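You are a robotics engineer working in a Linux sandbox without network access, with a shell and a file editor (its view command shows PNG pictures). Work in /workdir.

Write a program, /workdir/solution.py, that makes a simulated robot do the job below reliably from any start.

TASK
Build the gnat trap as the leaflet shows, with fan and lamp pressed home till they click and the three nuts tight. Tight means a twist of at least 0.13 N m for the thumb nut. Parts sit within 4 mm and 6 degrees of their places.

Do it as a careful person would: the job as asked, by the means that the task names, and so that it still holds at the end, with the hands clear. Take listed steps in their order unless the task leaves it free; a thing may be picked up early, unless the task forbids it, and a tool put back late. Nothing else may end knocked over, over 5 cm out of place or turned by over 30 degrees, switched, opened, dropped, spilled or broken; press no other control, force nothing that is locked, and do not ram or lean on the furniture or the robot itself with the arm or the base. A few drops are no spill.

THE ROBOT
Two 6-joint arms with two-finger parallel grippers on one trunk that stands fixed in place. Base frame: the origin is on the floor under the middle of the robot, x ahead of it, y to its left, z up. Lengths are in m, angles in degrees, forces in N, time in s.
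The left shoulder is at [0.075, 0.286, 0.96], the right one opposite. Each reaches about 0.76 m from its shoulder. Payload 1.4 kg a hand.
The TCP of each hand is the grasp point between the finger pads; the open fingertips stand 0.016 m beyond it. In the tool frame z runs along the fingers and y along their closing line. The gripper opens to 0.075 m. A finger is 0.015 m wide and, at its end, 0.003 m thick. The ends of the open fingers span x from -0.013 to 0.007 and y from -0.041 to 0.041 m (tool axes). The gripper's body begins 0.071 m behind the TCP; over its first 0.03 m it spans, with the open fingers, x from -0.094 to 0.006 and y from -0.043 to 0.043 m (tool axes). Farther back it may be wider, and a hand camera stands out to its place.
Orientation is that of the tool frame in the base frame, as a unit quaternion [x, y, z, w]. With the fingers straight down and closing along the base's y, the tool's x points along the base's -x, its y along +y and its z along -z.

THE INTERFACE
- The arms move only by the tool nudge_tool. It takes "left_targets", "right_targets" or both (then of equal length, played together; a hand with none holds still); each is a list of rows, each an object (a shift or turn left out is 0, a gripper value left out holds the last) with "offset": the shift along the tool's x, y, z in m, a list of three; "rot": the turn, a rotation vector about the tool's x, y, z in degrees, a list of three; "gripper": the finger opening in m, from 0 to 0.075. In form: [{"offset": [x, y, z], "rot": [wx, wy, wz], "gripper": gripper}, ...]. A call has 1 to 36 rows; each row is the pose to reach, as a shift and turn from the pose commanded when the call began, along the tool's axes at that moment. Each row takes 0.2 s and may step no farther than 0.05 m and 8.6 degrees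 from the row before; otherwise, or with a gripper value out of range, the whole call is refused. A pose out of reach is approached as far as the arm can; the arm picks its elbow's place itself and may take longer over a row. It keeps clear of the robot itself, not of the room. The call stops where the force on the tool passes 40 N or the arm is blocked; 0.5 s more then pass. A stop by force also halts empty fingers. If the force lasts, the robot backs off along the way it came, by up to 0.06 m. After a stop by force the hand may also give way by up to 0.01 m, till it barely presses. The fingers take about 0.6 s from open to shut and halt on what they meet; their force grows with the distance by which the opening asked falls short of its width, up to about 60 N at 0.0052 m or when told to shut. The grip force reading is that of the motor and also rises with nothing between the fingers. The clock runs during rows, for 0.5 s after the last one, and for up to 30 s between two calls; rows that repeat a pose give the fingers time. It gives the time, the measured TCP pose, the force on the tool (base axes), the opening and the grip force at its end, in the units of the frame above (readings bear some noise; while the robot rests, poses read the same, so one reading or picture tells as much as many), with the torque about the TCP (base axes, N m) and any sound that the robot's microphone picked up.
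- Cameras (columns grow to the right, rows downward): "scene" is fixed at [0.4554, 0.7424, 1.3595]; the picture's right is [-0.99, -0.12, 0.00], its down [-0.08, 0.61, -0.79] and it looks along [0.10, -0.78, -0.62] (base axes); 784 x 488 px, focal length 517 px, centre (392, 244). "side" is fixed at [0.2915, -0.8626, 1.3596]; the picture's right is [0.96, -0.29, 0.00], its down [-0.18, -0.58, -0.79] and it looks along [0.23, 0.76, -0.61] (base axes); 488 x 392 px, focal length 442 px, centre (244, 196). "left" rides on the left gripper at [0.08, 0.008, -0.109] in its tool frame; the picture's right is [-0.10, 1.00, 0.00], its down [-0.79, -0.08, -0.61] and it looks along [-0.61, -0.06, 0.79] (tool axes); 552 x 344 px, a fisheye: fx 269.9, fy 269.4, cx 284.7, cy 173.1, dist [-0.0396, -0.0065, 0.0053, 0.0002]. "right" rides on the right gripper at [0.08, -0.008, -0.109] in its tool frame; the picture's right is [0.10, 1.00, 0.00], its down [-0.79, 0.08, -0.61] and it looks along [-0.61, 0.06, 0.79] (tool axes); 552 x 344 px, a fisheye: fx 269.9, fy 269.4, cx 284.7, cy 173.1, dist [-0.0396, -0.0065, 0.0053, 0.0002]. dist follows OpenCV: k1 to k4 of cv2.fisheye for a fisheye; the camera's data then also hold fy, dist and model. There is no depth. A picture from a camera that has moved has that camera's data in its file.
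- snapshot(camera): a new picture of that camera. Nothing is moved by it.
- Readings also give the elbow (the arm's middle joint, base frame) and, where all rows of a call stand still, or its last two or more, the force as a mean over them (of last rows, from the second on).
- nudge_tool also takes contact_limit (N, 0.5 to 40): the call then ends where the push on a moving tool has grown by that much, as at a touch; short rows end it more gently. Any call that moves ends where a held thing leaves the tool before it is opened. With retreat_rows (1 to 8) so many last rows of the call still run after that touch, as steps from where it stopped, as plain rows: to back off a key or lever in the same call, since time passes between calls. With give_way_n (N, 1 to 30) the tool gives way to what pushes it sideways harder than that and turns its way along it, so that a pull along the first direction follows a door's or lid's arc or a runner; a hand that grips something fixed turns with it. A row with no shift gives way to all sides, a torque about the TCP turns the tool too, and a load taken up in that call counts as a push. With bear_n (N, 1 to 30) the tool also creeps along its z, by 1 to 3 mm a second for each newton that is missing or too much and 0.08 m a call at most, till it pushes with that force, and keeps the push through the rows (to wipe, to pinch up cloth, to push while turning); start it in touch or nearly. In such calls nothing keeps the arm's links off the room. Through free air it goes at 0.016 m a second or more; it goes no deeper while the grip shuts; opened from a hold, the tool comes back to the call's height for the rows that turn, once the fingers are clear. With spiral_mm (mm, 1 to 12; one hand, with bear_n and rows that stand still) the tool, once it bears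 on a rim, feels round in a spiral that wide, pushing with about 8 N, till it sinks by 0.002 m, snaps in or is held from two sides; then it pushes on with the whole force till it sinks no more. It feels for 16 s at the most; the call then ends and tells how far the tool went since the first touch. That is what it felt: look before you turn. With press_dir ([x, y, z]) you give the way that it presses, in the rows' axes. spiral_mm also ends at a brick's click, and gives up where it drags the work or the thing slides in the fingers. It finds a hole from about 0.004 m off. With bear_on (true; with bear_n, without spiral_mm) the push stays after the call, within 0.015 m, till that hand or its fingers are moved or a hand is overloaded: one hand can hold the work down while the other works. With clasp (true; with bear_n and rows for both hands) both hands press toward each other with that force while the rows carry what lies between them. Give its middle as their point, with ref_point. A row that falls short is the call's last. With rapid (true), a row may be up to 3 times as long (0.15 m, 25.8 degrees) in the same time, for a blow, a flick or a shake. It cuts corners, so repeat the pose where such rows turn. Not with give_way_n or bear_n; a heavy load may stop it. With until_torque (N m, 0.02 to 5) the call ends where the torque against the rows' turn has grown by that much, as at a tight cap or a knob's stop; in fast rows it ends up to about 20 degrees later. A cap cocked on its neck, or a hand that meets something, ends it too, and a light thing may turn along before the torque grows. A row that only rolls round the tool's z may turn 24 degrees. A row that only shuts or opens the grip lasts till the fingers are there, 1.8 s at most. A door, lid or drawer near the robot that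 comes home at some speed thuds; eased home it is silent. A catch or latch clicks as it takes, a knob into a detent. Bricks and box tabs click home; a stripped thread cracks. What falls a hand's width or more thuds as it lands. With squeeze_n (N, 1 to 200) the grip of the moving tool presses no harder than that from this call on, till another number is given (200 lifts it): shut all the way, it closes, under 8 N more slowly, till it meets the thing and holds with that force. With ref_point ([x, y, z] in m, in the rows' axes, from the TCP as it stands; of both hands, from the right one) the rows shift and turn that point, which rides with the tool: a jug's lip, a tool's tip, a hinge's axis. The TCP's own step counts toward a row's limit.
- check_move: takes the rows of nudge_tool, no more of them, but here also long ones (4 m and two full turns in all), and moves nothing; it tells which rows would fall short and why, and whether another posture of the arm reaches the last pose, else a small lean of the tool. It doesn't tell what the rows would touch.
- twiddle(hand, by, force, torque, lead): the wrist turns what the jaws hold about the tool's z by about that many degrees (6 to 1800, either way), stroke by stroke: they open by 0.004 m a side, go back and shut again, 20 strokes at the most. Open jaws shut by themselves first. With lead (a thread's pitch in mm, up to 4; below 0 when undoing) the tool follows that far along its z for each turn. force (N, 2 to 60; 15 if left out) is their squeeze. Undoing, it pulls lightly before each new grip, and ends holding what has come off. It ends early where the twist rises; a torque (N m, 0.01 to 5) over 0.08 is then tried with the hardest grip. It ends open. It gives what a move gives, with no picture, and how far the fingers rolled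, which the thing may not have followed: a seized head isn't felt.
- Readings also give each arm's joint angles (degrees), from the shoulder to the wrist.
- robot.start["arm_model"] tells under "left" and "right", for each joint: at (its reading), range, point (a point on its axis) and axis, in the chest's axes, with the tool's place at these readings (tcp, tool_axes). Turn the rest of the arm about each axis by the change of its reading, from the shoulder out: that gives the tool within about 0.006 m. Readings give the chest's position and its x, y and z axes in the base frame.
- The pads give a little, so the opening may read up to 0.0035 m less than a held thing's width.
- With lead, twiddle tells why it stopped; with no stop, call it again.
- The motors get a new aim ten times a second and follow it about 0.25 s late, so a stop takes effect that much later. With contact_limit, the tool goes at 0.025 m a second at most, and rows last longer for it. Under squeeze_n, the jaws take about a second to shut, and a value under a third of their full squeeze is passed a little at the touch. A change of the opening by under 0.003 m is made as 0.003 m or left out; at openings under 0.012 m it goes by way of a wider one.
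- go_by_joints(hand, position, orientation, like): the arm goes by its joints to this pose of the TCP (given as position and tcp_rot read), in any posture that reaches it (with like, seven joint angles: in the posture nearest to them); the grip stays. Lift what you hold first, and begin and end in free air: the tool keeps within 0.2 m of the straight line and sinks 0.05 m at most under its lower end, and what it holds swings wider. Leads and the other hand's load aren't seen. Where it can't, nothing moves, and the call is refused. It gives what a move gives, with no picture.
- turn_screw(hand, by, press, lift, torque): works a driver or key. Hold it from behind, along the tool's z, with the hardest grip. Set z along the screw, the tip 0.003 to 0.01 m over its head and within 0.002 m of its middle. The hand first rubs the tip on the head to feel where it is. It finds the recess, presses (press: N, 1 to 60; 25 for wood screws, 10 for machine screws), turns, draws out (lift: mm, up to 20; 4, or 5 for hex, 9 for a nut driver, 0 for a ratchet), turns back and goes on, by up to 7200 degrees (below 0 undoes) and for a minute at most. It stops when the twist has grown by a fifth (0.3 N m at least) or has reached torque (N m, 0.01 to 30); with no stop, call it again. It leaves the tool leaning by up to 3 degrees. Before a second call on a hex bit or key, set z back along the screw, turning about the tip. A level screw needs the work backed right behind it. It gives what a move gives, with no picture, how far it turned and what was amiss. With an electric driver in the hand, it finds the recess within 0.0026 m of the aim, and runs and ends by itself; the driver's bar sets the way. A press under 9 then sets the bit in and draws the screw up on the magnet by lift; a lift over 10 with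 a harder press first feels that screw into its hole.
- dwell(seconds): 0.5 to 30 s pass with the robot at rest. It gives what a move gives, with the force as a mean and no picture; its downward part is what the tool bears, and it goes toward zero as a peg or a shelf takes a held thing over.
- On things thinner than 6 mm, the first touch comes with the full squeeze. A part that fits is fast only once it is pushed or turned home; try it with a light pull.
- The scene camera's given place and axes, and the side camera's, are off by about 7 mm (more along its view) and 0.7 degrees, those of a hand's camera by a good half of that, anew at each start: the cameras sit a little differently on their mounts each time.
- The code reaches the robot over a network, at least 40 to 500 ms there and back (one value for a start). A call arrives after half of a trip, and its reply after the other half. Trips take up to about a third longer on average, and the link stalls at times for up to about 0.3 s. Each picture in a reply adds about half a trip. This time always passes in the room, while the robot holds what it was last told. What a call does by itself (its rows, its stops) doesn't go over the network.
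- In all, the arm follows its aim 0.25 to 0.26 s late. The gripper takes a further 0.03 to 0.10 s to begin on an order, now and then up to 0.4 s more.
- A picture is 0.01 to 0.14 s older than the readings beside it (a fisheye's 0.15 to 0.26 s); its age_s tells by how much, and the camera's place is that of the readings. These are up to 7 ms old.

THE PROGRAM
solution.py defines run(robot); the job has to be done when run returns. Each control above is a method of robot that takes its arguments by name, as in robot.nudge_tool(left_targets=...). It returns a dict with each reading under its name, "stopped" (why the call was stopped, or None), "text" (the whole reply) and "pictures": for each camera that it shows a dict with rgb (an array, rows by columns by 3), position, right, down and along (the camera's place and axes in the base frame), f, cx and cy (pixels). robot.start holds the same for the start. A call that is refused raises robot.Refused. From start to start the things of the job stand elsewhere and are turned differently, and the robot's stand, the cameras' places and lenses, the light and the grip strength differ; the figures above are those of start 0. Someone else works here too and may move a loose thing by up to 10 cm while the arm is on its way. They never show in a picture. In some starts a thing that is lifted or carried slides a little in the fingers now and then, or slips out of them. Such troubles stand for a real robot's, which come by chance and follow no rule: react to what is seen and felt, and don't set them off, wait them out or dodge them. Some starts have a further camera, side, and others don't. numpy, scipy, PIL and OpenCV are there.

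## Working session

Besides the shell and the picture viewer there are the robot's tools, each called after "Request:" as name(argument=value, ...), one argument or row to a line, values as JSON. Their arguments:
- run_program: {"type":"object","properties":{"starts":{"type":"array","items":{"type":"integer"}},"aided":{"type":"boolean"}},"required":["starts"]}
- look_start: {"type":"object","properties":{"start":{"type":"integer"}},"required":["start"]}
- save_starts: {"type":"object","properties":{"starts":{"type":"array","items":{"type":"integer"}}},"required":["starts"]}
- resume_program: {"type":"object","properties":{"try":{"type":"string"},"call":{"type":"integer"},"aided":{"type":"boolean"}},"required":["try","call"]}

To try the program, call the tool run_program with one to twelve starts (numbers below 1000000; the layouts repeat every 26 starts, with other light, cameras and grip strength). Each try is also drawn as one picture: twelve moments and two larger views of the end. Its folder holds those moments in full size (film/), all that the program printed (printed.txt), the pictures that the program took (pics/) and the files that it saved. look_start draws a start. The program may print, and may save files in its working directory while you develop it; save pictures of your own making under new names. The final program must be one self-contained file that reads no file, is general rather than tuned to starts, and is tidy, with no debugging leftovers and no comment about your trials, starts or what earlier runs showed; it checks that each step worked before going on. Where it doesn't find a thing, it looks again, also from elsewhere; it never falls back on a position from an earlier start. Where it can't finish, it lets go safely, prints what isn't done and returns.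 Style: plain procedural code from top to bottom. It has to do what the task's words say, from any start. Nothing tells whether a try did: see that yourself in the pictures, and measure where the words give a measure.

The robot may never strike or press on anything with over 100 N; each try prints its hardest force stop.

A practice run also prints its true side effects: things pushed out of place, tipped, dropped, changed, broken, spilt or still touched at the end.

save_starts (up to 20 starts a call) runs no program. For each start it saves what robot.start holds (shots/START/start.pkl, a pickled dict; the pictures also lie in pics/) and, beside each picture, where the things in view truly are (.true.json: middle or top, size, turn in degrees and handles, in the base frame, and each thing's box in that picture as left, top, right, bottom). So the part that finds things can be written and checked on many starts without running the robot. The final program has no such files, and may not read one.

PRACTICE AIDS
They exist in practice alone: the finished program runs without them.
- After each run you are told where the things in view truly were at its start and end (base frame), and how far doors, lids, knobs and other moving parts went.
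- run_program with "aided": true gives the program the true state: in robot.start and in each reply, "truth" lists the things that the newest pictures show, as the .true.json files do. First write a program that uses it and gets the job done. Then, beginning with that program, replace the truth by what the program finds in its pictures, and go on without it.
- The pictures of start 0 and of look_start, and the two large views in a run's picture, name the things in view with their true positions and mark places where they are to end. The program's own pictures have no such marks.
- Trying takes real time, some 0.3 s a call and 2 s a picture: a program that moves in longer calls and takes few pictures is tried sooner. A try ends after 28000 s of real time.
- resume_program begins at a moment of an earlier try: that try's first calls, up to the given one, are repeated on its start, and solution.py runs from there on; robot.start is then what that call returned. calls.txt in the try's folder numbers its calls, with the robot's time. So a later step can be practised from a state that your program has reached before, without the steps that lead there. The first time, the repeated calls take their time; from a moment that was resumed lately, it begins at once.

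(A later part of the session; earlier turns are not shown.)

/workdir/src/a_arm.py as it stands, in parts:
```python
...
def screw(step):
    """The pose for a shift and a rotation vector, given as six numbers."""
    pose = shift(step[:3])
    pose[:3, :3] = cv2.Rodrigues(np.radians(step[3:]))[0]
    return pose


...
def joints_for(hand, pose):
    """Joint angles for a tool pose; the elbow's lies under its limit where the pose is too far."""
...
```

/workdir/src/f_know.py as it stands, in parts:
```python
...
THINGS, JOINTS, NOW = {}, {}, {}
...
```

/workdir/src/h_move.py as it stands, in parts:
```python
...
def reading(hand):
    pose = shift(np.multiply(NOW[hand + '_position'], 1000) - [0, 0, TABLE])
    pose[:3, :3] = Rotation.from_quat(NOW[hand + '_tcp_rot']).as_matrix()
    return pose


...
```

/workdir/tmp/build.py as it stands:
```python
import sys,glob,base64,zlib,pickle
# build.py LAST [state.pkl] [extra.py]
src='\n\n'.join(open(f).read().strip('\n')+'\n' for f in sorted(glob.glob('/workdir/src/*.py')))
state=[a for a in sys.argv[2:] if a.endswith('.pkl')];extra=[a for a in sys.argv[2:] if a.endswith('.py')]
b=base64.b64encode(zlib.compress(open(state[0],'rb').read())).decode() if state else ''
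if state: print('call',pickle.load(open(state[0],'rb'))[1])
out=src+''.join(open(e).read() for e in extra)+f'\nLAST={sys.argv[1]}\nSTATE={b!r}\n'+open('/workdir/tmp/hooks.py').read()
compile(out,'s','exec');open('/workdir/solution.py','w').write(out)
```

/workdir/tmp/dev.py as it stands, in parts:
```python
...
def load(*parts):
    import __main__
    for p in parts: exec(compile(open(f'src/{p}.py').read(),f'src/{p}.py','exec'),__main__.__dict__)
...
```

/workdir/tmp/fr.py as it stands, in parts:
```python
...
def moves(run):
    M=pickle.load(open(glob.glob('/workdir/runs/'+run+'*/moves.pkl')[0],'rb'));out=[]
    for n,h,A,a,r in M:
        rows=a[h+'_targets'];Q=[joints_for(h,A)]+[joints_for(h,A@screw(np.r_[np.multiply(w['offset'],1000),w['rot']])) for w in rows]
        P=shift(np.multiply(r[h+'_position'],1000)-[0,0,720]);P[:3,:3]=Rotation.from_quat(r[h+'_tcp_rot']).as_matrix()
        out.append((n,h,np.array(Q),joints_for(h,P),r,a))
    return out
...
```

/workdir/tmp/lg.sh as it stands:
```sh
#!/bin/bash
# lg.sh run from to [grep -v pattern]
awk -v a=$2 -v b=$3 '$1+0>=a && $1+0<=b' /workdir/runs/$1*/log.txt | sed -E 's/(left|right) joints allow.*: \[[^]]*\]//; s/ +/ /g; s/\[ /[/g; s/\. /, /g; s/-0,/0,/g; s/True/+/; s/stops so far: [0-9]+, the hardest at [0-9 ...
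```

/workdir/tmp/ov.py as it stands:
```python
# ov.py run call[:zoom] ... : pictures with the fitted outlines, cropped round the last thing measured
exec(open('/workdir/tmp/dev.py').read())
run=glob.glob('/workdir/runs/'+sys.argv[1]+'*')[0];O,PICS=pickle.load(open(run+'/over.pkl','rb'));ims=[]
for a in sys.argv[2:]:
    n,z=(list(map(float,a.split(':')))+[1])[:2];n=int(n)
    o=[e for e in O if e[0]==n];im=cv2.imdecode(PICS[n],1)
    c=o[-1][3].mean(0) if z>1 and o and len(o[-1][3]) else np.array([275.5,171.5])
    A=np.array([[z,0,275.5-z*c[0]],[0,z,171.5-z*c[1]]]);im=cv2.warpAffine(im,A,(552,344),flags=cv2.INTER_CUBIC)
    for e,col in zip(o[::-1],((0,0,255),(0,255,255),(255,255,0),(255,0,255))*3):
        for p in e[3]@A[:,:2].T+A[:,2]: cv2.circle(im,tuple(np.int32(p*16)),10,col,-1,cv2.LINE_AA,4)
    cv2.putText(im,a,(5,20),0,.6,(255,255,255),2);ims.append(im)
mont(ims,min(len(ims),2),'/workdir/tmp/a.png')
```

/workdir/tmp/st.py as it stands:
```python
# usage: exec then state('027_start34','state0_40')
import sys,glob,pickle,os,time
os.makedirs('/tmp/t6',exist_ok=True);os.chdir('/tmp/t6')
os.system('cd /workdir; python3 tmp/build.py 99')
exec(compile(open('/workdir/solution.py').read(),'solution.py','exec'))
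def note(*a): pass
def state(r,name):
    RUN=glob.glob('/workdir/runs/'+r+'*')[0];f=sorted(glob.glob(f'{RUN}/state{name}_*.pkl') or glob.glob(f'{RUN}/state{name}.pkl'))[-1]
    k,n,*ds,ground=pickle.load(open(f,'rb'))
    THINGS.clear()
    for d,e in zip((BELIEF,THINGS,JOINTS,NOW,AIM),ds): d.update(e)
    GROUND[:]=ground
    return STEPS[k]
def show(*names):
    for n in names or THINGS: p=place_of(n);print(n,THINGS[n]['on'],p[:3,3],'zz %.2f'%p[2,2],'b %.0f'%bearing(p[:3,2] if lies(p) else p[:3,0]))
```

```bash
cd /workdir; W=190 tmp/lg.sh 032_start62 680 714 "see"; grep -n "745 " runs/032_start62/log.txt | cut -c1-600; cat tmp/jq.py | head -20; python3 tmp/jq.py 032_start62 690-750 | cut -c1-170 | head -60; ls runs/032_start62/film
```

```text
 680 l 4 t1687 z214.1 F [4, -1.6 0.6] T0.00 gap20.9/29 
 682 held nut11 [-0.3 0.4 0.3 -0.1 0.3 0.1] 0.81 0.96 | still 0.81 0.96
 682 miss [0, -0.7 -2.3 0, 0.8 0.2]
 683 l 2 t1691 z215.0 F [2.8 -2, -0.2] T-0.01 gap20.9/29 
 684 l 4 t1693 z210.9 F [0.5 0.2 -0.5] T-0.01 gap20.9/29 
 684 down 0.0 [0.1 0.6 -0.2] -0.5
 684 thread 40
 685 l 11 t1696 z206.2 F [-8.8 0.5 -5, ] T-0.01 gap20.9/28 
 686 l 2 t1698 z205.4 F [-2.8 0.1 -1, ] T0.03 gap26.7/0 
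 687 l 5 t1699 z239.0 F [5.2 -0.6 0.6] T0.04 gap26.7/0 
 690 l 26 t1707 z286.2 F [1.2 0.9 0.9] T-0.04 gap26.7/0 
 691 r 24 t1713 z280.4 F [1.6 -1.2 0.9] T-0.02 gap74.8/0 
 691 == step 16 a nut real 5522 cpu 458
 691 plan turn nut 11 left 55 20.0 -65.0
 692 l 2 t1715 z286.0 F [0.4 -0.8 -0.8] T0.02 gap29.9/0 
 693 r 2 t1716 z280.4 F [1, -1.1 1.1] T0.01 gap74.8/0 
 694 r 24 t1722 z212.9 F [-2.4 0.2 0.6] T0.00 gap74.8/0 
 695 l 29 t1728 z237.5 F [-4, 3.6 -0.4] T-0.03 gap29.9/0 
 696 l 5 t1730 z220.8 F [-4.9 2.8 -1.8] T0.02 gap29.9/0 
 698 nut z 172.09 0 turn 0.66 base [594.1 36.5] 20.65
 699 l 6 t1734 z203.0 F [5.4 -3.2 -0.2] T0.04 gap29.9/0 
 700 l 12 t1738 z211.2 F [-6.6 0.7 -0.3] T0.03 gap20.9/33 + 35 
 701 l 11 t1741 z211.2 F [-7.6 5.4 -1.3] T0.02 gap29.9/0 + 
 701 lag [-6.8 -0.5 -0.7 0.3 -1.2 -0.2]
 702 l 12 t1745 z205.2 F [-8.5 1.6 0.5] T-0.07 gap20.3/34 + 35 
 703 l 11 t1748 z202.7 F [-5.1 3.5 -0.5] T0.04 gap30.2/0 + 
 704 l 12 t1752 z214.0 F [-8.5 5.1 1.5] T0.00 gap19.4/31 + 35 
 705 l 11 t1755 z202.3 F [-8.2 5.5 -0.4] T0.02 gap29.6/0 + 
 706 l 12 t1759 z212.1 F [0, 3.4 4.8] T0.04 gap19.7/31 + 35 
 707 l 11 t1762 z204.3 F [-7.3 5.2 -1.5] T0.03 gap29.9/0 + 
 709 nut z 171.89 340.0 turn 0.43 base [595.2 38.5] 20.22
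 710 l 2 t1765 z199.4 F [-5.9 4.8 -0.4] T-0.05 gap29.9/0 
 710 lag [5.7 0.4 0, 0, 0.8 0.2]
 711 l 12 t1769 z224.1 F [-7.3 4, 5, ] T0.04 gap19.7/34 + 35 
 712 l 11 t1772 z207.0 F [-5.5 3.5 -1.5] T0.03 gap29.6/0 + 
 713 l 12 t1776 z207.1 F [-8.8 1.1 -0.1] T-0.07 gap19.4/34 + 35 
 714 l 11 t1780 z202.2 F [-0.9 1.5 -2.1] T0.04 gap30.4/0 + 
1038: 702   . l 12 t1745 z205.2 F [-8.5  1.6  0.5] T-0.07 gap20.3/34 True 35 
1095: 745   . r 24 t1861 z211.9 F [0.8 0.3 0.9] T-0.01 gap74.8/0 stopped in row 2 (left hand): the force on the tool passed its limit at 40 N (the readings are from after the stop); the commanded pose is now the measured one
1096: 745 TROUBLE the hand met something on its way 1157
exec(open('/workdir/tmp/st.py').read())
M=pickle.load(open(glob.glob('/workdir/runs/'+sys.argv[1]+'*')[0]+'/moves.pkl','rb'))
for n,h,aim,a,r in M:
    if any(int(x.split('-')[0])<=n<=int(x.split('-')[-1]) for x in sys.argv[2:]):
        NOW.update(r);w=a[h+'_targets'][-1];p=aim@screw(np.r_[np.multiply(w['offset'],1000),w['rot']])
        print(n,h[0],len(a[h+'_targets']),'cmd',p[:3,3],joints_for(h,p),'lag',(reading(h)-p)[:3,3],joints_for(h,reading(h))-joints_for(h,p),'F',np.array(r[h+'_wrist_force']))
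690 l 26 cmd [255.  457.6 287.3] [-38.3 -12.2 108.9  64.6  87.9 -11.4] lag [-0.2 -1.1 -1.1] [ 0.  -0.5  0.7 -0.5 -0.2 -0.1] F [1.2 0.9 0.9]
691 r 24 cmd [ 234.6 -450.6  280.4] [-40.9 -12.  109.8  68.6  86.9 -11.2] lag [2.  0.3 0. ] [ 0.3  0.3 -0.3 -0.  -0.2 -0. ] F [ 1.6 -1.2  0.9]
692 l 2 cmd [255.  457.3 287. ] [-38.3 -12.3 109.1  64.5  87.8 -11.4] lag [-0.3 -0.9 -1. ] [ 0.  -0.4  0.6 -0.4 -0.2 -0.1] F [ 0.4 -0.8 -0.8]
693 r 2 cmd [ 235.1 -450.6  280.4] [-40.8 -11.9 109.7  68.6  86.9 -11.2] lag [1.5 0.4 0. ] [ 0.2  0.2 -0.2 -0.  -0.1  0. ] F [ 1.  -1.1  1.1]
694 r 24 cmd [ 616.9 -128.2  211.2] [  5.8  54.3  49.8  43.3  35.5 -52.3] lag [-0.6 -0.4  1.7] [ 0.  -0.5  0.6 -0.3  0.2  0.3] F [-2.4  0.2  0.6]
695 l 29 cmd [622.9  21.7 236.9] [ 34.3  57.4  38.8  38.6 130.1  35.7] lag [ 0.4 -0.3  0.6] [ 0.   0.3 -0.6  0.3  0.1  0.2] F [-4.   3.6 -0.4]
696 l 5 cmd [648.1  30.7 219.2] [ 32.1  64.9  28.7  39.9 128.7  33.7] lag [ 0.5 -0.2  1.6] [ 0.   0.6 -1.5  0.9  0.1  0.4] F [-4.9  2.8 -1.8]
699 l 6 cmd [648.4  32.7 204.8] [ 32.   63.   35.8  34.6 128.5  33.6] lag [-0.4  1.3 -1.8] [-0.   0.1  0.2  0.1  0.2  0.3] F [ 5.4 -3.2 -0.2]
700 l 12 cmd [656.   46.1 204.6] [ 15.3  63.9  34.3  35.4  49.8 -36.9] lag [ 4.2 -2.2  6.6] [-0.1 -0.4  0.5 -2.2 -1.  -0. ] F [-6.6  0.7 -0.3]
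701 l 11 cmd [647.4  30.7 205.1] [ 32.2  63.1  35.6  34.8 128.7  33.6] lag [3.  0.7 6.1] [-0.1 -0.8  1.  -1.8  0.3 -0.8] F [-7.6  5.4 -1.3]
702 l 12 cmd [655.9  45.8 205. ] [ 15.4  64.   34.   35.5  49.8 -36.9] lag [ 1.2 -1.2  0.2] [-0.1 -0.3  1.2 -1.8 -0.7  0.5] F [-8.5  1.6  0.5]
703 l 11 cmd [647.4  30.7 204.8] [ 32.2  63.1  35.6  34.7 128.7  33.6] lag [-1.2  1.  -2.1] [-0.1 -0.4  1.  -0.3 -0.1  0.2] F [-5.1  3.5 -0.5]
704 l 12 cmd [655.9  45.8 204.8] [ 15.4  64.   34.1  35.5  49.8 -36.9] lag [ 5.4 -0.7  9.2] [-0.3 -0.8  1.  -2.8 -1.1  0.2] F [-8.5  5.1  1.5]
705 l 11 cmd [647.4  30.7 204.6] [ 32.2  63.   35.7  34.6 128.7  33.6] lag [-1.1  0.  -2.3] [ 0.1  0.1  0.3 -0.   0.4  0.1] F [-8.2  5.5 -0.4]
706 l 12 cmd [655.9  45.8 204.6] [ 15.4  64.   34.2  35.4  49.8 -36.9] lag [5.8 0.3 7.5] [-0.3 -0.1 -0.1 -1.9 -0.8  0.2] F [0.  3.4 4.8]
707 l 11 cmd [647.4  30.7 204.4] [ 32.2  63.   35.8  34.6 128.7  33.6] lag [-0.1  1.2 -0.1] [-0.1  0.6 -1.4  1.3  0.1  0.3] F [-7.3  5.2 -1.5]
710 l 2 cmd [649.5  33.8 204.2] [ 31.8  63.1  35.6  34.5 128.5  33.4] lag [-3.  -0.7 -4.8] [ 0.1 -0.1  0.7  0.3 -0.4  0.4] F [-5.9  4.8 -0.4]
711 l 12 cmd [657.3  47.5 204.2] [ 15.2  64.6  33.1  36.1  49.7 -37.1] lag [ 9.5 -2.  19.9] [-0.3 -0.2 -1.7 -2.1 -1.2 -0.1] F [-7.3  4.   5. ]
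712 l 11 cmd [648.7  32.3 204.1] [ 32.   63.1  35.7  34.5 128.5  33.4] lag [1.7 1.  2.9] [-0.   0.5 -1.2  0.5  0.5 -0.3] F [-5.5  3.5 -1.5]
713 l 12 cmd [657.2  47.4 204.1] [ 15.2  64.6  33.1  36.   49.7 -37.1] lag [ 2.7 -1.6  3. ] [-0.  -0.7  1.6 -2.4 -0.4  0.2] F [-8.8  1.1 -0.1]
714 l 11 cmd [648.7  32.3 203.9] [ 32.   63.1  35.7  34.4 128.5  33.4] lag [ 1.1  1.3 -1.7] [-0.1 -0.3  1.1 -1.1 -0.  -0.3] F [-0.9  1.5 -2.1]
715 l 12 cmd [657.2  47.4 203.8] [ 15.2  64.6  33.2  36.   49.7 -37.1] lag [ 9.3 -4.3 21.7] [-0.3 -0.8 -0.2 -3.9 -2.   0.5] F [-6.2  4.   5.6]
716 l 11 cmd [648.7  32.3 203.7] [ 32.   63.1  35.8  34.3 128.5  33.4] lag [ 1.2 -0.2  3.1] [-0.   0.2 -0.9  0.3  0.1  0. ] F [-5.6  4.8 -0.9]
717 l 12 cmd [657.2  47.4 203.6] [ 15.2  64.6  33.3  35.9  49.7 -37.1] lag [12.9 -4.2 29.9] [-0.5 -0.2 -2.5 -3.5 -2.6  0.5] F [-6.4  5.4 12.8]
718 l 11 cmd [648.7  32.3 203.4] [ 32.   63.1  35.9  34.3 128.5  33.4] lag [ 1.1 -0.3  1. ] [ 0.   0.1 -0.3 -0.2  0.2  0.2] F [-3.3  2.5 -1.1]
721 l 2 cmd [651.2  33.9 203.6] [ 31.7  63.9  34.2  35.1 128.3  33.3] lag [-0.2 -1.1  2. ] [ 0.1 -0.1 -0.1  0.   0.   0.1] F [0.4 0.2 1.7]
722 l 12 cmd [658.9  47.5 203.7] [ 15.1  65.7  31.   37.1  49.6 -37.1] lag [12.7 -4.6 32.2] [-0.5 -1.  -1.2 -4.5 -2.5  0.5] F [-6.6  5.5 12. ]
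723 l 11 cmd [650.6  32.2 203.3] [ 31.9  64.   34.2  35.  128.5  33.3] lag [-0.1  0.5  1. ] [-0.   0.2 -0.6  0.6  0.1 -0. ] F [-4.7  3.8 -1.1]
724 l 12 cmd [659.1  47.3 203.2] [ 15.1  65.8  31.   37.   49.6 -37.1] lag [13.7 -6.6 35.4] [-0.4 -0.4 -2.6 -4.2 -3.1  0.1] F [-6.   7.3 14.1]
725 l 11 cmd [650.6  32.2 203. ] [ 31.9  64.   34.3  34.9 128.5  33.3] lag [ 0.3 -0.5  1.1] [-0.   0.3 -0.9  0.6 -0.3  0. ] F [-7.7  5.  -0.9]
726 l 12 cmd [659.1  47.3 202.9] [ 15.1  65.7  31.1  36.9  49.6 -37.1] lag [12.8 -5.7 29.7] [-0.4 -0.6 -1.4 -4.5 -2.4  0.7] F [-6.2  3.9 11.2]
727 l 11 cmd [650.6  32.2 202.8] [ 31.9  64.   34.4  34.9 128.5  33.3] lag [ 0.3 -0.9  1.7] [-0.  -0.4  0.6 -0.6 -0.3 -0.1] F [ 3.5 -2.8  0.8]
728 l 12 cmd [659.1  47.3 202.7] [ 15.1  65.7  31.2  36.8  49.6 -37.1] lag [12.4 -5.2 31. ] [-0.4 -1.  -0.8 -4.8 -2.5  0.5] F [-6.4  6.2 11.9]
729 l 11 cmd [650.6  32.2 202.6] [ 31.9  63.9  34.5  34.8 128.5  33.3] lag [-0.2 -0.4 -1.1] [-0.   0.6 -1.1  0.9 -0.2  0.4] F [-6.4  3.3 -0.8]
732 l 2 cmd [651.6  30.7 201.7] [ 31.9  65.2  32.1  36.1 128.4  33.3] lag [ 0.3 -0.2  0.1] [-0.   0.5 -1.   0.6 -0.   0.3] F [-4.6  2.9 -0.6]
733 l 12 cmd [660.   45.9 202. ] [ 15.2  67.   28.9  38.   49.6 -37.1] lag [16.2 -6.2 41. ] [-0.5 -1.  -2.  -5.4 -2.8  0.3] F [-3.8  6.8 18.9]
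734 l 11 cmd [652.   30.8 202.3] [ 31.9  65.2  32.1  36.  128.5  33.3] lag [ 0.1 -0.6  0.6] [ 0.   0.3 -0.7  0.4 -0.2 -0.2] F [-5.   2.6  0. ]
735 l 12 cmd [660.5  46.  202.3] [ 15.2  66.9  28.9  37.8  49.7 -37.1] lag [ 7.7 -4.2 12.2] [-0.1 -0.4  0.3 -3.5 -1.2  0.2] F [-5.4  2.3  0.4]
736 l 11 cmd [652.   30.8 202.1] [ 31.9  65.2  32.2  35.9 128.5  33.3] lag [ 1.1  1.8 -2. ] [-0.1  0.3 -0.1 -0.2  0.3 -0.1] F [-0.6  0.4 -2.4]
737 l 12 cmd [660.5  46.  202. ] [ 15.2  66.9  29.   37.8  49.7 -37.1] lag [18.6 -6.6 44.5] [-0.4 -1.4 -1.6 -6.5 -2.2  0.5] F [-5.   5.6 16.2]
738 l 11 cmd [652.   30.8 201.8] [ 31.9  65.1  32.3  35.8 128.5  33.3] lag [ 0.1 -1.   1.9] [ 0.  -0.3  0.4 -0.4 -0.1 -0.1] F [ 5.5 -4.1  0. ]
739 l 12 cmd [660.5  46.  201.8] [ 15.2  66.9  29.1  37.7  49.7 -37.1] lag [17.4 -3.9 42.4] [-0.6 -1.7 -0.8 -6.3 -2.5  0.6] F [-5.4  8.3 16.8]
740 l 11 cmd [652.   30.8 201.6] [ 31.9  65.1  32.4  35.8 128.5  33.3] lag [ 0.1  0.8 -0.6] [-0.  -0.2  0.6 -0.5  0.1 -0.3] F [-7.2  5.5 -1.8]
743 l 3 cmd [658.3  30.7 200.4] [ 31.6  71.3  20.3  41.9 128.2  33.2] lag [11.  -6.2 29.9] [ 0.1 -2.2  1.1 -4.9  0.7 -0.2] F [-4.4  2.3 16.6]
744 r 2 cmd [ 616.8 -128.3  211.6] [  5.8  54.1  49.9  43.2  35.6 -52.3] lag [-0.5 -0.   0.2] [ 0.1 -0.5  0.9 -0.6  0.3  0.3] F [0.2 0.2 0.6]
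745 r 24 cmd [ 234.5 -450.5  280.4] [-40.8 -12.  109.8  68.7  87.  -11.1] lag [381.9 320.5 -68.5] [ 46.5  65.7 -59.2 -25.8 -51.3 -41. ] F [0.8 0.3 0.9]
746 r 2 cmd [ 616.4 -130.   211.9] [  5.6  53.7  50.6  42.9  35.7 -52.1] lag [0.  0.1 0. ] [ 0. -0.  0. -0.  0.  0.] F [ 0.2 -0.9  1.2]
747 r 24 cmd [ 234.5 -450.6  280.4] [-40.9 -12.  109.8  68.6  87.  -11.1] lag [ 0.9 -0.2 -1.9] [-0.2  0.1  0.3 -0.5 -0.5 -0.3] F [ 0.5  1.  -0.5]
748 l 2 cmd [669.3  24.5 230.3] [ 31.7  69.1  21.4  37.  128.9  33. ] lag [ -7.3   4.5 -28.2] [-0.   1.4  1.1  2.1 -0.1  0.6] F [-3.5  2.3  0.3]
749 l 11 cmd [587.    1.8 255.2] [ 38.4  50.5  47.4  38.5 133.2  40.2] lag [ -5.2   2.2 -27. ] [ 0.   3.1 -1.8  3.6 -0.3  0.9] F [ 5.6 -4.2  0.6]
750 l 2 cmd [581.8   4.  228.2] [ 38.4  53.6  45.6  42.1 132.9  41.1] lag [-0.2  0.9 -1.2] [-0.1  0.1 -0.   0.3 -0.3  0.1] F [ 2.3 -1.3  0.2]
00_0s.png
01_57s.png
02_142s.png
03_250s.png
04_438s.png
05_687s.png
06_1066s.png
07_1318s.png
08_1623s.png
09_2010s.png
10_2475s.png
11_2930s.png
```

View /workdir/runs/032_start62/film.png

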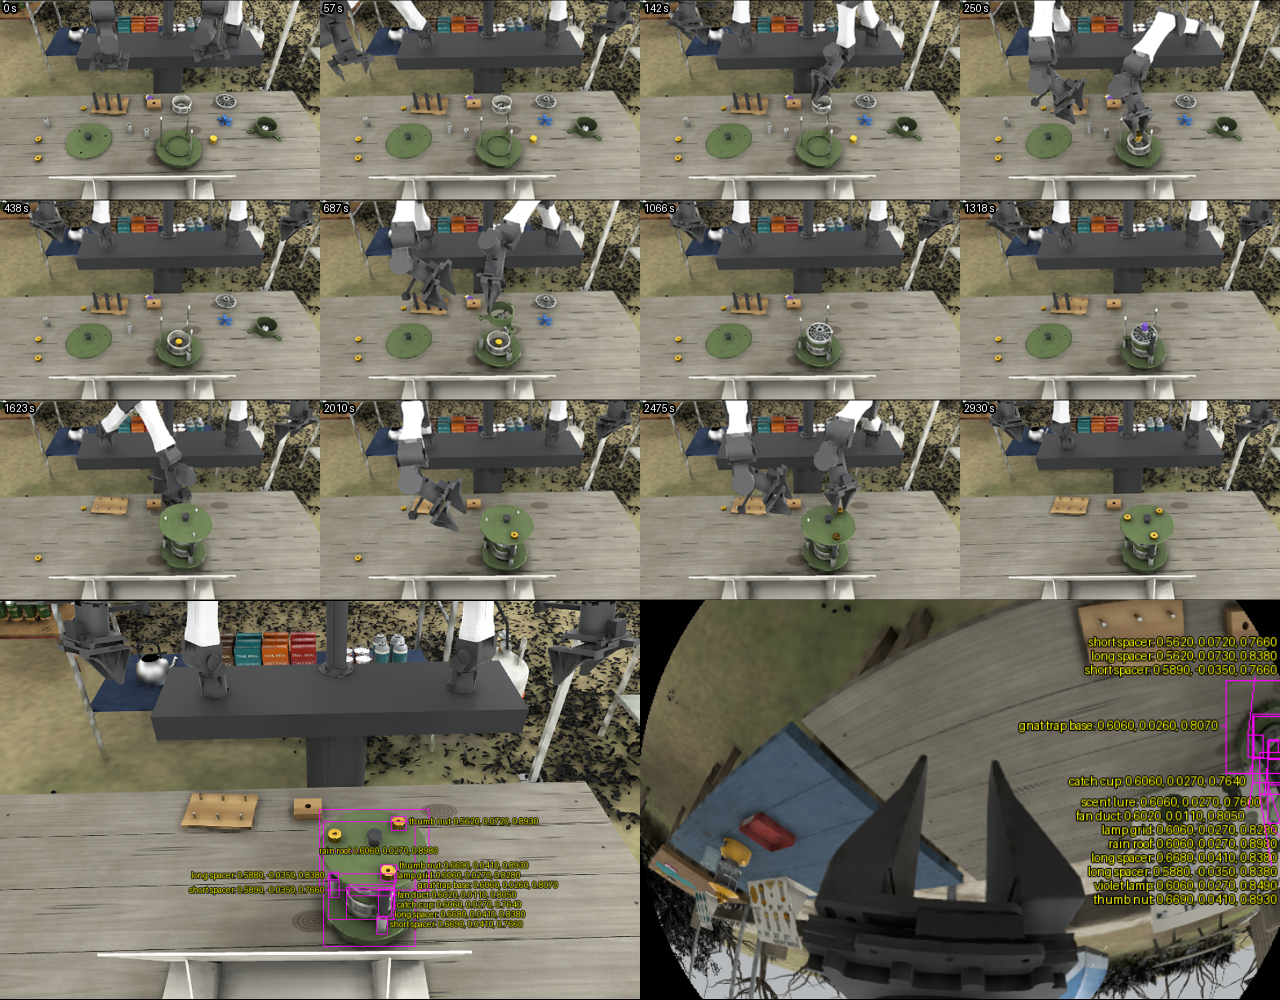

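```bash
cd /workdir; cat src/d_see.py | head -60; python3 tmp/ov.py 032_start62 697 719 741 742
```

```text
# ------------------------------------------------------------------------------- fitting shapes to pictures

RANDOM = np.random.default_rng(0)


def sample(image, pixels, method=cv2.INTER_LINEAR, outside=0):
    """The image's values at pixels of any array shape."""
    flat = pixels.reshape(-1, 2).astype(np.float32)
    padded = np.pad(flat, ((0, 1024 - len(flat) % 1024), (0, 0))).reshape(-1, 1024, 2)
    values = cv2.remap(image, padded, None, method, borderValue=outside)
    return values.reshape(-1, *image.shape[2:])[:len(flat)].reshape(pixels.shape[:-1] + image.shape[2:])


def prepare(view, margin):
    """Adds to a picture its colour gradients and the mask of what its own hand leaves free."""
    height, width = view['rgb'].shape[:2]
    ray = rays(view, np.dstack(np.meshgrid(np.arange(1, width, 3), np.arange(1, height, 3))))
    covered = hidden(view['own'], apply(view['pose'], ray.reshape(-1, 3) * 400), view['pose'][:3, 3], margin)
    free = ~covered.reshape(ray.shape[:2]) & (ray[..., Z] > 0.53)
    view['free'] = np.pad(free.repeat(3, 0).repeat(3, 1)[2:height - 2, 2:width - 2], 2).astype(np.uint8)
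    smooth = cv2.GaussianBlur(np.sqrt(view['rgb'] + np.float32(20)), (0, 0), 0.6)
    view['slopes'] = [cv2.Scharr(smooth, -1, dx, 1 - dx, scale=1 / 32) for dx in (1, 0)]


def contrast(view, pixels, normals):
    """How strongly the picture changes along the normals, and not across them."""
    gx, gy = [sample(slope, pixels, cv2.INTER_CUBIC) for slope in view['slopes']]
    nx, ny = normals[..., :1], normals[..., 1:]
    return norm(gx * nx + gy * ny, axis=-1) - 0.5 * norm(gy * nx - gx * ny, axis=-1)


def in_picture(view, points):
    seen = apply(inv(view['pose']), points)
    pixels = project(view, seen)
    return pixels, (sample(view['free'], pixels, cv2.INTER_NEAREST) > 0) & (seen[..., Z] > 0)


def visible_edges(view, solid, pose, others):
    """The solid's edge points that the view shows, as pixels with their normals, with how far
    they move for a small move of the solid, and how far for a swelling of it."""
    eye = view['pose'][:3, 3]
    points, tangents, outward = outline(solid, apply(inv(pose), eye))
    placed = apply(pose, points)
    shown = in_picture(view, placed)[1] & ~blocked(solid, points, apply(inv(pose), eye), -0.1)
    shown[shown] = ~hidden(others, placed[shown], eye, 0.8)
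    points, tangents, outward = points[shown], tangents[shown], outward[shown]
    to_camera = inv(view['pose']) @ pose
    pixels = project(view, apply(to_camera, points))
    rate = np.stack([project(view, apply(to_camera, points + step)) - pixels
                     for step in np.eye(3) * 0.01], -1) / 0.01
    normals = unit(np.einsum('nij,nj->ni', rate, tangents))[:, ::-1] * [-1, 1]
    motion = np.concatenate([rate, np.radians(np.cross(points[:, None], rate))], -1)
    swell = np.einsum('ni,nij,nj->n', normals, rate, outward) / norm(rate[:, 0], axis=1)
    return pixels, normals, motion, swell


def sharpness(solid, pose, views, others):
    """How well, from 0 to 1, the solid's edges fall on edges in the views; near a half where few show."""
    found = np.hstack([[], *[contrast(view, *visible_edges(view, solid, pose, others)[:2]) for view in views]])
    return 0.5 + (np.tanh(found.clip(0) / 0.35) - 0.5).sum() / max(25, len(found))
```

View /workdir/tmp/a.png

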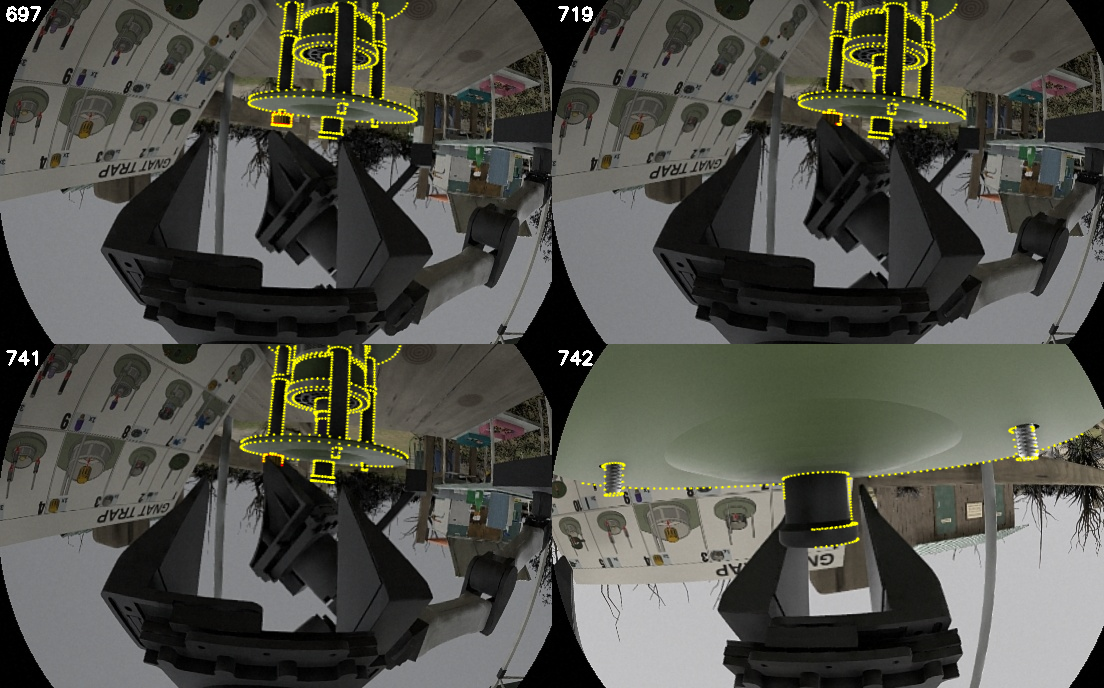

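```bash
cd /workdir; cat > tmp/up.py <<'EOF'
exec(open('/workdir/tmp/st.py').read())
for f in sorted(glob.glob('/workdir/runs/032_*/moves.pkl')+glob.glob('/workdir/runs/027_*/moves.pkl')):
    M=pickle.load(open(f,'rb'));out=[]
    for n,h,aim,a,r in M:
        NOW.update(r);w=a[h+'_targets'][-1];p=aim@screw(np.r_[np.multiply(w['offset'],1000),w['rot']])
        lag=(reading(h)-p)[:3,3]
        if a.get('squeeze_n')==35 and lag[2]>9: out.append((n,h[0],round(lag[2]),round(r[h+'_wrist_force'][2]),joints_for(h,p).round().tolist()))
    print(f[14:25],len(out),*out[:1],*out[-1:])
M=pickle.load(open('/workdir/runs/032_start62/moves.pkl','rb'))
for n,h,aim,a,r in M:
    if n in (733,743):
        for w in a[h+'_targets']:
            p=aim@screw(np.r_[np.multiply(w['offset'],1000),w['rot']]);print(n,p[:3,3],joints_for(h,p))
        print({k:v for k,v in r.items()})
EOF
python3 tmp/up.py; grep -A3 -E "^ *(733|743|744|745) " runs/032_start62/calls.txt | cut -c1-200 | head -20
```

```text
027_start31 0
027_start32 0
027_start33 0
027_start34 0
027_start35 0
027_start36 0
027_start37 0
027_start38 0
027_start39 0
027_start40 0
027_start41 0
027_start42 0
032_start43 0
032_start45 0
032_start46 0
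032_start47 0
032_start48 0
032_start57 0
032_start58 0
032_start59 0
032_start60 0
032_start62 12 (704, 'l', 9, 2, [15.0, 64.0, 34.0, 35.0, 50.0, -37.0]) (739, 'l', 42, 17, [15.0, 67.0, 29.0, 38.0, 50.0, -37.0])
032_start63 0
032_start66 0
733 [651.6  30.7 201.7] [ 31.9  65.3  31.8  36.3 128.4  33.4]
733 [652.2  32.7 202.2] [ 31.4  61.8  39.   30.9 126.3  30.6]
733 [651.8  34.3 203.2] [ 30.2  55.9  51.2  20.6 120.2  23.5]
733 [651.8  36.7 204.5] [ 28.1  50.9  61.4  11.1 109.9  13.9]
733 [652.4  39.4 205.3] [25.1 48.2 67.   5.7 96.3  3.6]
733 [653.9  42.  205.3] [21.8 48.3 66.9  5.7 81.5 -6.9]
733 [655.8  44.  204.5] [ 18.8  51.3  60.9  11.4  68.  -17.3]
733 [657.9  45.2 203.3] [ 16.7  56.6  50.1  21.2  57.7 -27. ]
733 [659.4  45.7 202.3] [ 15.6  63.   37.   32.1  51.6 -34.3]
733 [660.   45.9 202. ] [ 15.2  67.   28.9  38.   49.6 -37.1]
733 [660.   45.9 202. ] [ 15.2  67.   28.9  38.   49.6 -37.1]
733 [660.   45.9 202. ] [ 15.2  67.   28.9  38.   49.6 -37.1]
{'left_position': [0.6762, 0.0397, 0.963], 'left_tcp_rot': [0.511, 0.671, -0.24, 0.481], 'left_wrist_force': [-3.8, 6.8, 18.9], 'left_mean force': [-4.65, 5.0, 13.46], 'left_torque': [0.06, 0.29, 0.04], 'left_finger_gap': 0.0197, 'left_finger_force': 33.9, 'left_joint angles': [14.8, 65.9, 0.0, 27.0, 32.5, 46.8, -36.7], 'left_elbow': [0.3117, 0.233, 1.0681]}
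743 [655.5  31.9 200.7] [ 31.7  67.4  28.1  37.8 128.3  33.1]
743 [658.3  30.7 200.4] [ 31.6  71.3  20.3  41.9 128.2  33.2]
743 [658.3  30.7 200.4] [ 31.6  71.3  20.3  41.9 128.2  33.2]
{'left_position': [0.6693, 0.0245, 0.9503], 'left_tcp_rot': [-0.157, 0.844, 0.029, 0.513], 'left_wrist_force': [-4.4, 2.3, 16.6], 'left_torque': [-0.33, 1.68, -0.03], 'left_finger_gap': 0.0304, 'left_finger_force': 0.1, 'left_joint angles': [31.7, 69.2, 0.0, 21.0, 37.2, 128.9, 33.1], 'left_elbow': [0.2871, 0.16, 1.054]}
733 1830.8 s nudge_tool
734 1833.9 s nudge_tool
735 1838.4 s nudge_tool
736 1841.7 s nudge_tool
--
743 1858.4 s nudge_tool
744 1859.7 s nudge_tool
745 1861.0 s nudge_tool
746 1862.2 s nudge_tool
747 1867.9 s nudge_tool
748 1869.1 s nudge_tool
```

```bash
cd /workdir; cat > tmp/up.py <<'EOF'
exec(open('/workdir/tmp/st.py').read())
for f in sorted(glob.glob('/workdir/runs/032_*/moves.pkl')+glob.glob('/workdir/runs/027_*/moves.pkl')):
    M=pickle.load(open(f,'rb'));G=[];last=-99
    for n,h,aim,a,r in M:
        if a.get('squeeze_n')!=35: continue
        NOW.update(r);P=[aim@screw(np.r_[np.multiply(w['offset'],1000),w['rot']]) for w in a[h+'_targets']]
        if n-last>20: G.append([])
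        last=n;G[-1].append((joints_for(h,P[0])[2],joints_for(h,P[-1])[2],(reading(h)-P[-1])[2,3],r[h+'_wrist_force'][2]-r[h+'_mean force'][2]))
    print(f[14:25],' | '.join('q %.0f %.0f lag %.0f..%.0f dF %.1f'%(np.min(g,0)[0],np.min(g,0)[1],np.min(g,0)[2],np.max(g,0)[2],np.abs(g).max(0)[3]) for g in G))
EOF
python3 tmp/up.py
```

```text
027_start31 
027_start32 
027_start33 
027_start34 
027_start35 q 62 61 lag -2..1 dF 1.4 | q 76 50 lag -2..0 dF 1.7 | q 99 65 lag -2..1 dF 1.9
027_start36 
027_start37 
027_start38 q 53 51 lag -3..2 dF 2.5 | q 86 54 lag -2..1 dF 3.5 | q 108 72 lag -2..1 dF 1.6
027_start39 q 62 50 lag -3..1 dF 3.2 | q 94 61 lag -2..1 dF 1.0 | q 110 71 lag -2..1 dF 1.6
027_start40 q 32 33 lag 5..5 dF 0.1 | q 34 36 lag -2..-2 dF 0.2 | q 35 38 lag 0..0 dF 0.5 | q 33 37 lag 1..1 dF 0.3
027_start41 q 70 53 lag -1..1 dF 1.1 | q 101 65 lag -1..1 dF 1.9 | q 119 84 lag -1..1 dF 1.4
027_start42 q 55 55 lag -2..3 dF 1.0 | q 61 57 lag -2..1 dF 1.3 | q 89 60 lag -2..1 dF 1.2
032_start43 q 40 35 lag -2..1 dF 1.7 | q 79 54 lag -1..2 dF 1.0 | q 81 52 lag -2..1 dF 1.0
032_start45 q 64 58 lag -2..1 dF 1.5 | q 83 54 lag -2..0 dF 3.0 | q 99 68 lag -1..1 dF 2.0
032_start46 q 68 60 lag -2..1 dF 2.6 | q 106 62 lag -1..2 dF 1.4 | q 110 74 lag -1..1 dF 1.2
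032_start47 q 49 49 lag -3..1 dF 1.8 | q 78 51 lag -1..1 dF 0.8 | q 108 66 lag -2..0 dF 0.9
032_start48 q 50 48 lag -2..1 dF 1.5 | q 50 49 lag -2..1 dF 5.3 | q 106 70 lag -2..0 dF 1.2
032_start57 q 44 41 lag -2..1 dF 1.8 | q 68 53 lag -2..0 dF 1.5 | q 62 56 lag -2..1 dF 1.6
032_start58 q 49 54 lag -2..0 dF 0.8 | q 107 71 lag -1..0 dF 1.6 | q 91 62 lag -1..1 dF 2.1
032_start59 q 58 57 lag -2..1 dF 1.5 | q 80 53 lag -2..0 dF 1.1 | q 107 70 lag -1..1 dF 1.5
032_start60 q 76 53 lag -1..1 dF 1.0 | q 108 73 lag -1..2 dF 1.2 | q 114 78 lag -1..1 dF 1.0
032_start62 q 32 29 lag 0..44 dF 9.9 | q 40 38 lag -2..7 dF 3.4 | q 43 39 lag -2..3 dF 4.0 | q 53 50 lag -3..1 dF 1.7 | q 51 49 lag -3..2 dF 1.3
032_start63 q 44 42 lag -3..2 dF 2.7 | q 56 60 lag -2..1 dF 2.4 | q 71 50 lag -2..2 dF 2.6
032_start66 q 40 33 lag -2..2 dF 3.1
```

```bash
cd /workdir; W=170 tmp/lg.sh 032_start46 768 784 "lag"; echo ...; W=150 tmp/lg.sh 032_start46 826 1210 "lag|  *\. | [lr] [0-9]+ t|see [lr][0-9]+ (roof|rack|block)|twist|idle" | head -120
```

```text
 768 r 5 t1697 z236.0 F [-2.8 -1.4 -1.5] T0.00 gap26.5/0 
 770 see l769 base + 0.68 666 [0.9 -0.3 0.1 0, 0, -0.1] chi 1
 770 see r770 base + 0.55 436 [-0.6 -0.3 -0.1 0, 0.1 -0.5] chi 2
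 770 see l769 nut12 + 0.49 39 [-1.1 -1, 5.7 1.4 0, 0, ] chi 9
 770 see r770 nut12 None 0.43 72 [-0.2 0.3 0.3 -1.8 1, 0, ] chi 2
 770 seen [+] [-1.1 -1, 5.6 1.4 0, 0, ]
 771 r 2 t1699 z244.6 F [-3.4 -1.6 -1.6] T0.01 gap26.5/0 
 772 r 21 t1704 z282.1 F [1.2 -0.6 1, ] T0.00 gap26.5/0 
 773 l 20 t1708 z279.5 F [-1, -0.8 -0.5] T0.01 gap75.0/0 
 773 plan nut 12 right 25 0.4
 774 r 2 t1712 z282.0 F [1.3 -0.7 1.1] T0.00 gap35.4/0 
 775 r 20 t1716 z255.3 F [-4.4 -2.2 -0.9] T-0.01 gap35.4/0 
 776 see r776 nut12 + 0.53 64 [-1.1 -3.8 -0.3 0, 0.1 0, ] chi 2
 777 r 3 t1718 z238.0 F [3.5 1, 0.7] T-0.06 gap35.4/0 
 778 see r778 nut12 + 0.50 72 [-1.4 -1.7 -1.1 0, 0.2 0, ] chi 2
 779 r 6 t1720 z200.4 F [3.2 1.8 -0.6] T-0.05 gap35.4/0 
 780 see r780 nut12 None 0.41 81 [-0.5 -0.1 0.1 0, 0, 0, ] chi 0 0.43 81 [-5.1 -0.1 -0.2 0, 0, -0.4] chi 1
 781 r 2 t1721 z200.3 F [-3.3 -0.8 0.1] T-0.02 gap35.4/0 
 782 r 2 t1723 z200.6 F [-2.7 -1.7 -1.1] T0.01 gap0.0/0 30 
 782 TROUBLE the fingers missed the nut 1484
 783 r 2 t1724 z200.2 F [1.3 0.5 0.8] T-0.02 gap9.9/0 
 784 r 5 t1726 z240.8 F [-2.2 0, -2.1] T0.01 gap9.9/0 
...
 826 find trap 0.79 [543, -175.5 -0.5] 1.0
 826 find trap 0.75 [543, -175.5 -0.4] 1.0
 826 find rack 1.0 [425.9 -371.7 -0.8] 1.0
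 826 find block 1.02 [398.3 -137.4 -1.2] 1.0
 826 find nut 1.01 [558.5 -570.5 0, ] 1.0
 826 find nut 0.55 [521.2 -128.7 178.7] 1.0
 826 find nut 1.1 [558.4 -570.5 0.2] 1.0
 826 stray nut (np.float64(0.74), array([529., -118., 177.]), [0.0, -1.0, -0.03], +) (np.float64(0.73), array([529., -130., 177.]), [0.0, 1.0, 0.05], 
 826 survey missing []
 826 == step 17 a nut real 6620 cpu 531
 826 plan nut 4 right 25 1.2
 829 see r829 nut4 + 0.89 53 [0.4 0.5 0, 0, 0, 0, ] chi 0
 831 see r831 nut4 + 0.90 73 [-0.9 -0.1 0.6 0, -0.1 0, ] chi 0
 833 see r833 nut4 + 0.94 78 [0.4 -0.2 -0.4 0, 0, 0, ] chi 0
 837 held nut4 [-0.1 0.2 0.4 0.1 -0.6 0, ] 0.98 | still 0.98
 840 held nut4 [-0.1 0.1 0.1 0.3 -0.2 -0.1] 1.0 | still 1.0
 840 see r840 nut5 + 0.64 55 [-0.8 1, 0.8 -0.4 -2.5 0, ] chi 3
 840 see r840 base + 0.61 400 [-0.4 -0.5 -0.4 0, 0.1 0.4] chi 1
 843 see l843 base + 0.73 626 [2, -0.5 0.6 0, -0.2 -0.1] chi 1
 847 see l846 base + 0.73 629 [0.1 0, 0, 0, 0, -0.1] chi 0
 847 see r847 base + 0.61 460 [0.7 0.4 -0.1 0.1 0, 0, ] chi 1
 847 held nut4 [0.1 0, -0.1 -0.1 0, 0.1] 0.87 0.98 | still 0.87 0.98
 847 miss [-2.3 -1.5 15.4 0, 0.2 0.2]
 850 see l849 base + 0.74 621 [0.1 0.1 0, 0, 0, 0, ] chi 0
 850 see r850 base + 0.65 488 [0.1 -0.4 -0.4 0, 0.1 -0.1] chi 1
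 850 held nut4 [-0.1 -0.1 0, 0.1 -0.3 0, ] 0.72 0.97 | still 0.72 0.97
 850 miss [-1.1 -0.2 2.1 0, -0.3 0.4]
 852 down 0.0 [-0.6 -0.3 0.2] 4.9
 852 thread 25
 857 see l856 base + 0.71 643 [0.3 0.7 0, 0, 0, -0.3] chi 1
 857 see r857 base + 0.63 470 [-0.7 0.7 -1, 0.1 0.1 0.2] chi 2
 857 see l856 nut4 + 0.87 31 [-2, -0.5 -1, 2.8 -1.5 0, ] chi 5
 857 see r857 nut4 + 0.81 67 [1.6 0.3 0.6 -2.4 0.6 0, ] chi 25
 857 seen [+] [-0.4 -0.3 -0.6 0.4 -0.9 0, ]
 859 == step 17 a nut real 6812 cpu 541
 859 plan turn nut 4 right 45 15.0 -50.0
 866 see l865 base + 0.72 626 [-1.5 -0.6 0.7 0, 0, -0.5] chi 1
 866 see r866 base + 0.65 393 [-0.2 -0.7 -1.2 -0.1 0.2 0.2] chi 2
 866 see l865 nut4 + 0.82 28 [-0.3 0, -0.1 -0.1 0, 0, ] chi 0
 866 see r866 nut4 + 0.75 75 [-0.1 0, -0.2 0, -0.4 0, ] chi 2
 866 nut z 172.7 0 turn 0.22 base [542.6 -174.9] 0.04
 877 see l876 base + 0.67 612 [0.1 1.2 0, 0, 0, -0.2] chi 1
 877 see r877 base + 0.64 533 [-1.2 -1.6 -0.3 -0.1 0.1 0, ] chi 2
 877 see l876 nut4 + 0.80 15 [0.1 0.1 0, 0, 0, 0, ] chi 0
 877 see r877 nut4 + 0.85 73 [0, -0.2 -0.1 0.3 0, 0, ] chi 3
 877 nut z 172.18 260.0 turn 0.16 base [542.9 -174.3] -0.11
 888 see l887 base + 0.68 606 [-0.1 1, 0, 0, 0, -0.2] chi 0
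 888 see r888 base + 0.66 539 [-1, -1.9 -0.6 -0.1 0.1 -0.1] chi 2
 888 see l887 nut4 + 0.93 15 [0, -0.1 0.1 0, 0, 0, ] chi 0
 888 see r888 nut4 + 0.92 77 [0, -0.1 -0.1 0.1 0, 0, ] chi 2
 888 nut z 171.53 520.0 turn 0.09 base [542.8 -173.9] -0.2
 899 see l898 base + 0.70 605 [-0.4 0.5 0, 0, 0, 0, ] chi 0
 899 see r899 base + 0.69 539 [-1, -1.8 -0.6 -0.1 0.1 -0.1] chi 2
 899 see l898 nut4 + 0.56 16 [0.3 0.2 0, 0, 0, 0, ] chi 1
 899 see r899 nut4 + 0.85 75 [-0.1 -0.2 -0.1 0.1 0, 0, ] chi 3
 899 nut z 170.78 780.0 turn 0.02 base [542.6 -173.7] -0.22
 910 see l909 base + 0.72 606 [-0.3 0.7 0, 0, 0, 0, ] chi 0
 910 see r910 base + 0.66 544 [-0.7 -1.3 -0.2 0, 0.1 0, ] chi 1
 910 see l909 nut4 + 0.86 14 [-0.2 -0.2 0, 0, 0, 0, ] chi 0
 910 see r910 nut4 + 0.90 77 [0, -0.2 0, 0.1 0, 0, ] chi 2
 910 nut z 170.11 1040.0 turn 0.32 base [542.3 -173.5] 0.1
 921 see l920 base + 0.72 602 [-0.2 0.6 0, 0, 0, -0.4] chi 0
 921 see r921 base + 0.65 543 [-0.7 -1.7 -0.5 -0.1 0.1 -0.1] chi 2
 921 see l920 nut4 + 0.86 14 [0, -0.1 0, 0, 0, 0, ] chi 0
 921 see r921 nut4 + 0.91 77 [0, -0.1 -0.1 0.1 0, 0, ] chi 2
 921 nut z 169.38 1300.0 turn 0.22 base [542.2 -173.3] -0.12
 932 see l931 base + 0.73 601 [-0.3 0.5 0, 0, 0, -0.3] chi 0
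 932 see r932 base + 0.63 546 [-0.8 -1.7 -0.3 -0.1 0.1 -0.1] chi 2
 932 see l931 nut4 + 0.80 15 [0, -0.1 0, 0, 0, 0, ] chi 0
 932 see r932 nut4 + 0.88 76 [-0.1 -0.2 -0.1 0, 0, 0, ] chi 3
 932 nut z 168.65 1560.0 turn 0.13 base [542.1 -173.1] -0.25
 943 see l942 base + 0.72 603 [-0.4 0.6 0, 0, 0, -0.2] chi 0
 943 see r943 base + 0.65 551 [-0.6 -1.9 -0.2 -0.1 0.1 0, ] chi 3
 943 see l942 nut4 + 0.94 16 [0, 0.1 0, 0, 0, 0, ] chi 0
 943 see r943 nut4 + 0.97 60 [-0.1 -0.1 -0.1 0, 0, 0, ] chi 2
 943 nut z 167.93 1820.0 turn 0.0 base [541.8 -172.8] -0.25
 954 see l953 base + 0.71 605 [-0.3 0.5 0, 0, 0, 0, ] chi 0
 954 see r954 base + 0.66 565 [-0.7 -1.8 -0.2 -0.1 0.1 -0.1] chi 2
 954 see l953 nut4 None 0.00 0 [0, 0, 0, 0, 0, 0.] chi 0
 954 see r954 nut4 + 0.97 58 [-0.1 -0.1 0, 0, 0, 0, ] chi 1
 954 nut z 167.22 2080.0 turn 0.2 base [541.5 -172.5] -0.06
 968 see l967 base + 0.74 600 [-0.3 0.4 0, 0, 0, -0.3] chi 0
 968 see r968 base + 0.68 588 [-0.9 -1.6 -0.2 -0.1 0.1 -0.1] chi 2
 968 see l967 nut4 None 0.00 0 [0, 0, 0, 0, 0, 0.] chi 0
 968 see r968 nut4 + 0.95 59 [-0.1 -0.1 0, 0.1 0, 0, ] chi 0
 968 nut z 167.04 2145.0 turn 0.23 base [541.3 -172.4] -0.28
 981 see l980 base + 0.75 601 [-0.1 0.6 0, 0, 0, -0.3] chi 0
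 981 see r981 base + 0.66 587 [-0.6 -1.6 -0.3 0, 0.1 -0.2] chi 2
 981 see l980 nut4 None 0.00 0 [0, 0, 0, 0, 0, 0.] chi 0
 981 see r981 nut4 + 0.95 58 [-0.1 -0.2 0, 0.1 0, 0, ] chi 2
 981 nut z 167.0 2210.0 turn 0.2 base [541.2 -172.2] -0.48
 992 see l991 base None 0.40 651 [-0.8 -1.1 0, 0, 0, 0.8] chi 1 0.52 657 [-18, -7.1 -0.1 0, 0, -1.1] chi 10
 992 see r992 base None 0.37 367 [-1.8 -1.1 -1.3 -0.1 0.2 0.2] chi 1 0.41 374 [2.9 5.3 1.2 0, -0.2 9.3] chi 4
 992 see l991 nut4 + 0.69 29 [-2.1 -0.2 0, 0, 0, 0, ] chi 1
 992 see r992 nut4 + 0.96 54 [-0.2 -1.4 -1.1 -0.2 0.1 0, ] chi 1
 992 tight + 167.0 2235.0 base [539.9 -171.7] 0.34
1034 find trap 0.83 [522.9 -180.8 -0.2] 1.0
1034 find trap 0.78 [523.1 -180.8 -0.1] 1.0
1034 find trap 0.74 [523, -180.8 -0.1] 1.0
1034 find rack 1.01 [427.1 -371.7 -0.2] 1.0
1034 find block 1.01 [399.2 -136.9 -1.1] 1.0
1034 find nut 0.61 [532.5 -122.8 178.4] -0.12
1034 stray nut (np.float64(0.74), array([536., -127., 177.]), [0.68, 0.73, 0.08], +) (np.float64(0.74), array([544., -119., 178.]), [-0.68, -0.73, -0.
1034 survey missing []
1034 == step 18 a nut real 8188 cpu 720
1034 TROUBLE no hand can reach the nut 1758
1076 find trap 0.82 [522.3 -180.1 -0.7] 1.0
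1076 find trap 0.8 [522.5 -180.2 -0.6] 1.0
1076 find rack 1.03 [426.7 -371.1 -0.6] 1.0
1076 find block 0.99 [398.7 -136.4 -1.2] 1.0
1076 find nut 0.86 [535.9 -126.6 175.8] 0.06
1076 survey missing []
1076 == step 18 a nut real 8434 cpu 824
1076 TROUBLE no hand can reach the nut 1758
1118 find trap 0.85 [522.9 -181, -0.2] 1.0
1118 find rack 0.97 [427.3 -371.8 -0.4] 1.0
1118 find block 1.0 [399.3 -137.1 -1.2] 1.0
1118 find nut 0.87 [536.4 -127.9 176.8] 0.07
1118 survey missing []
1118 == step 18 a nut real 8626 cpu 866
```

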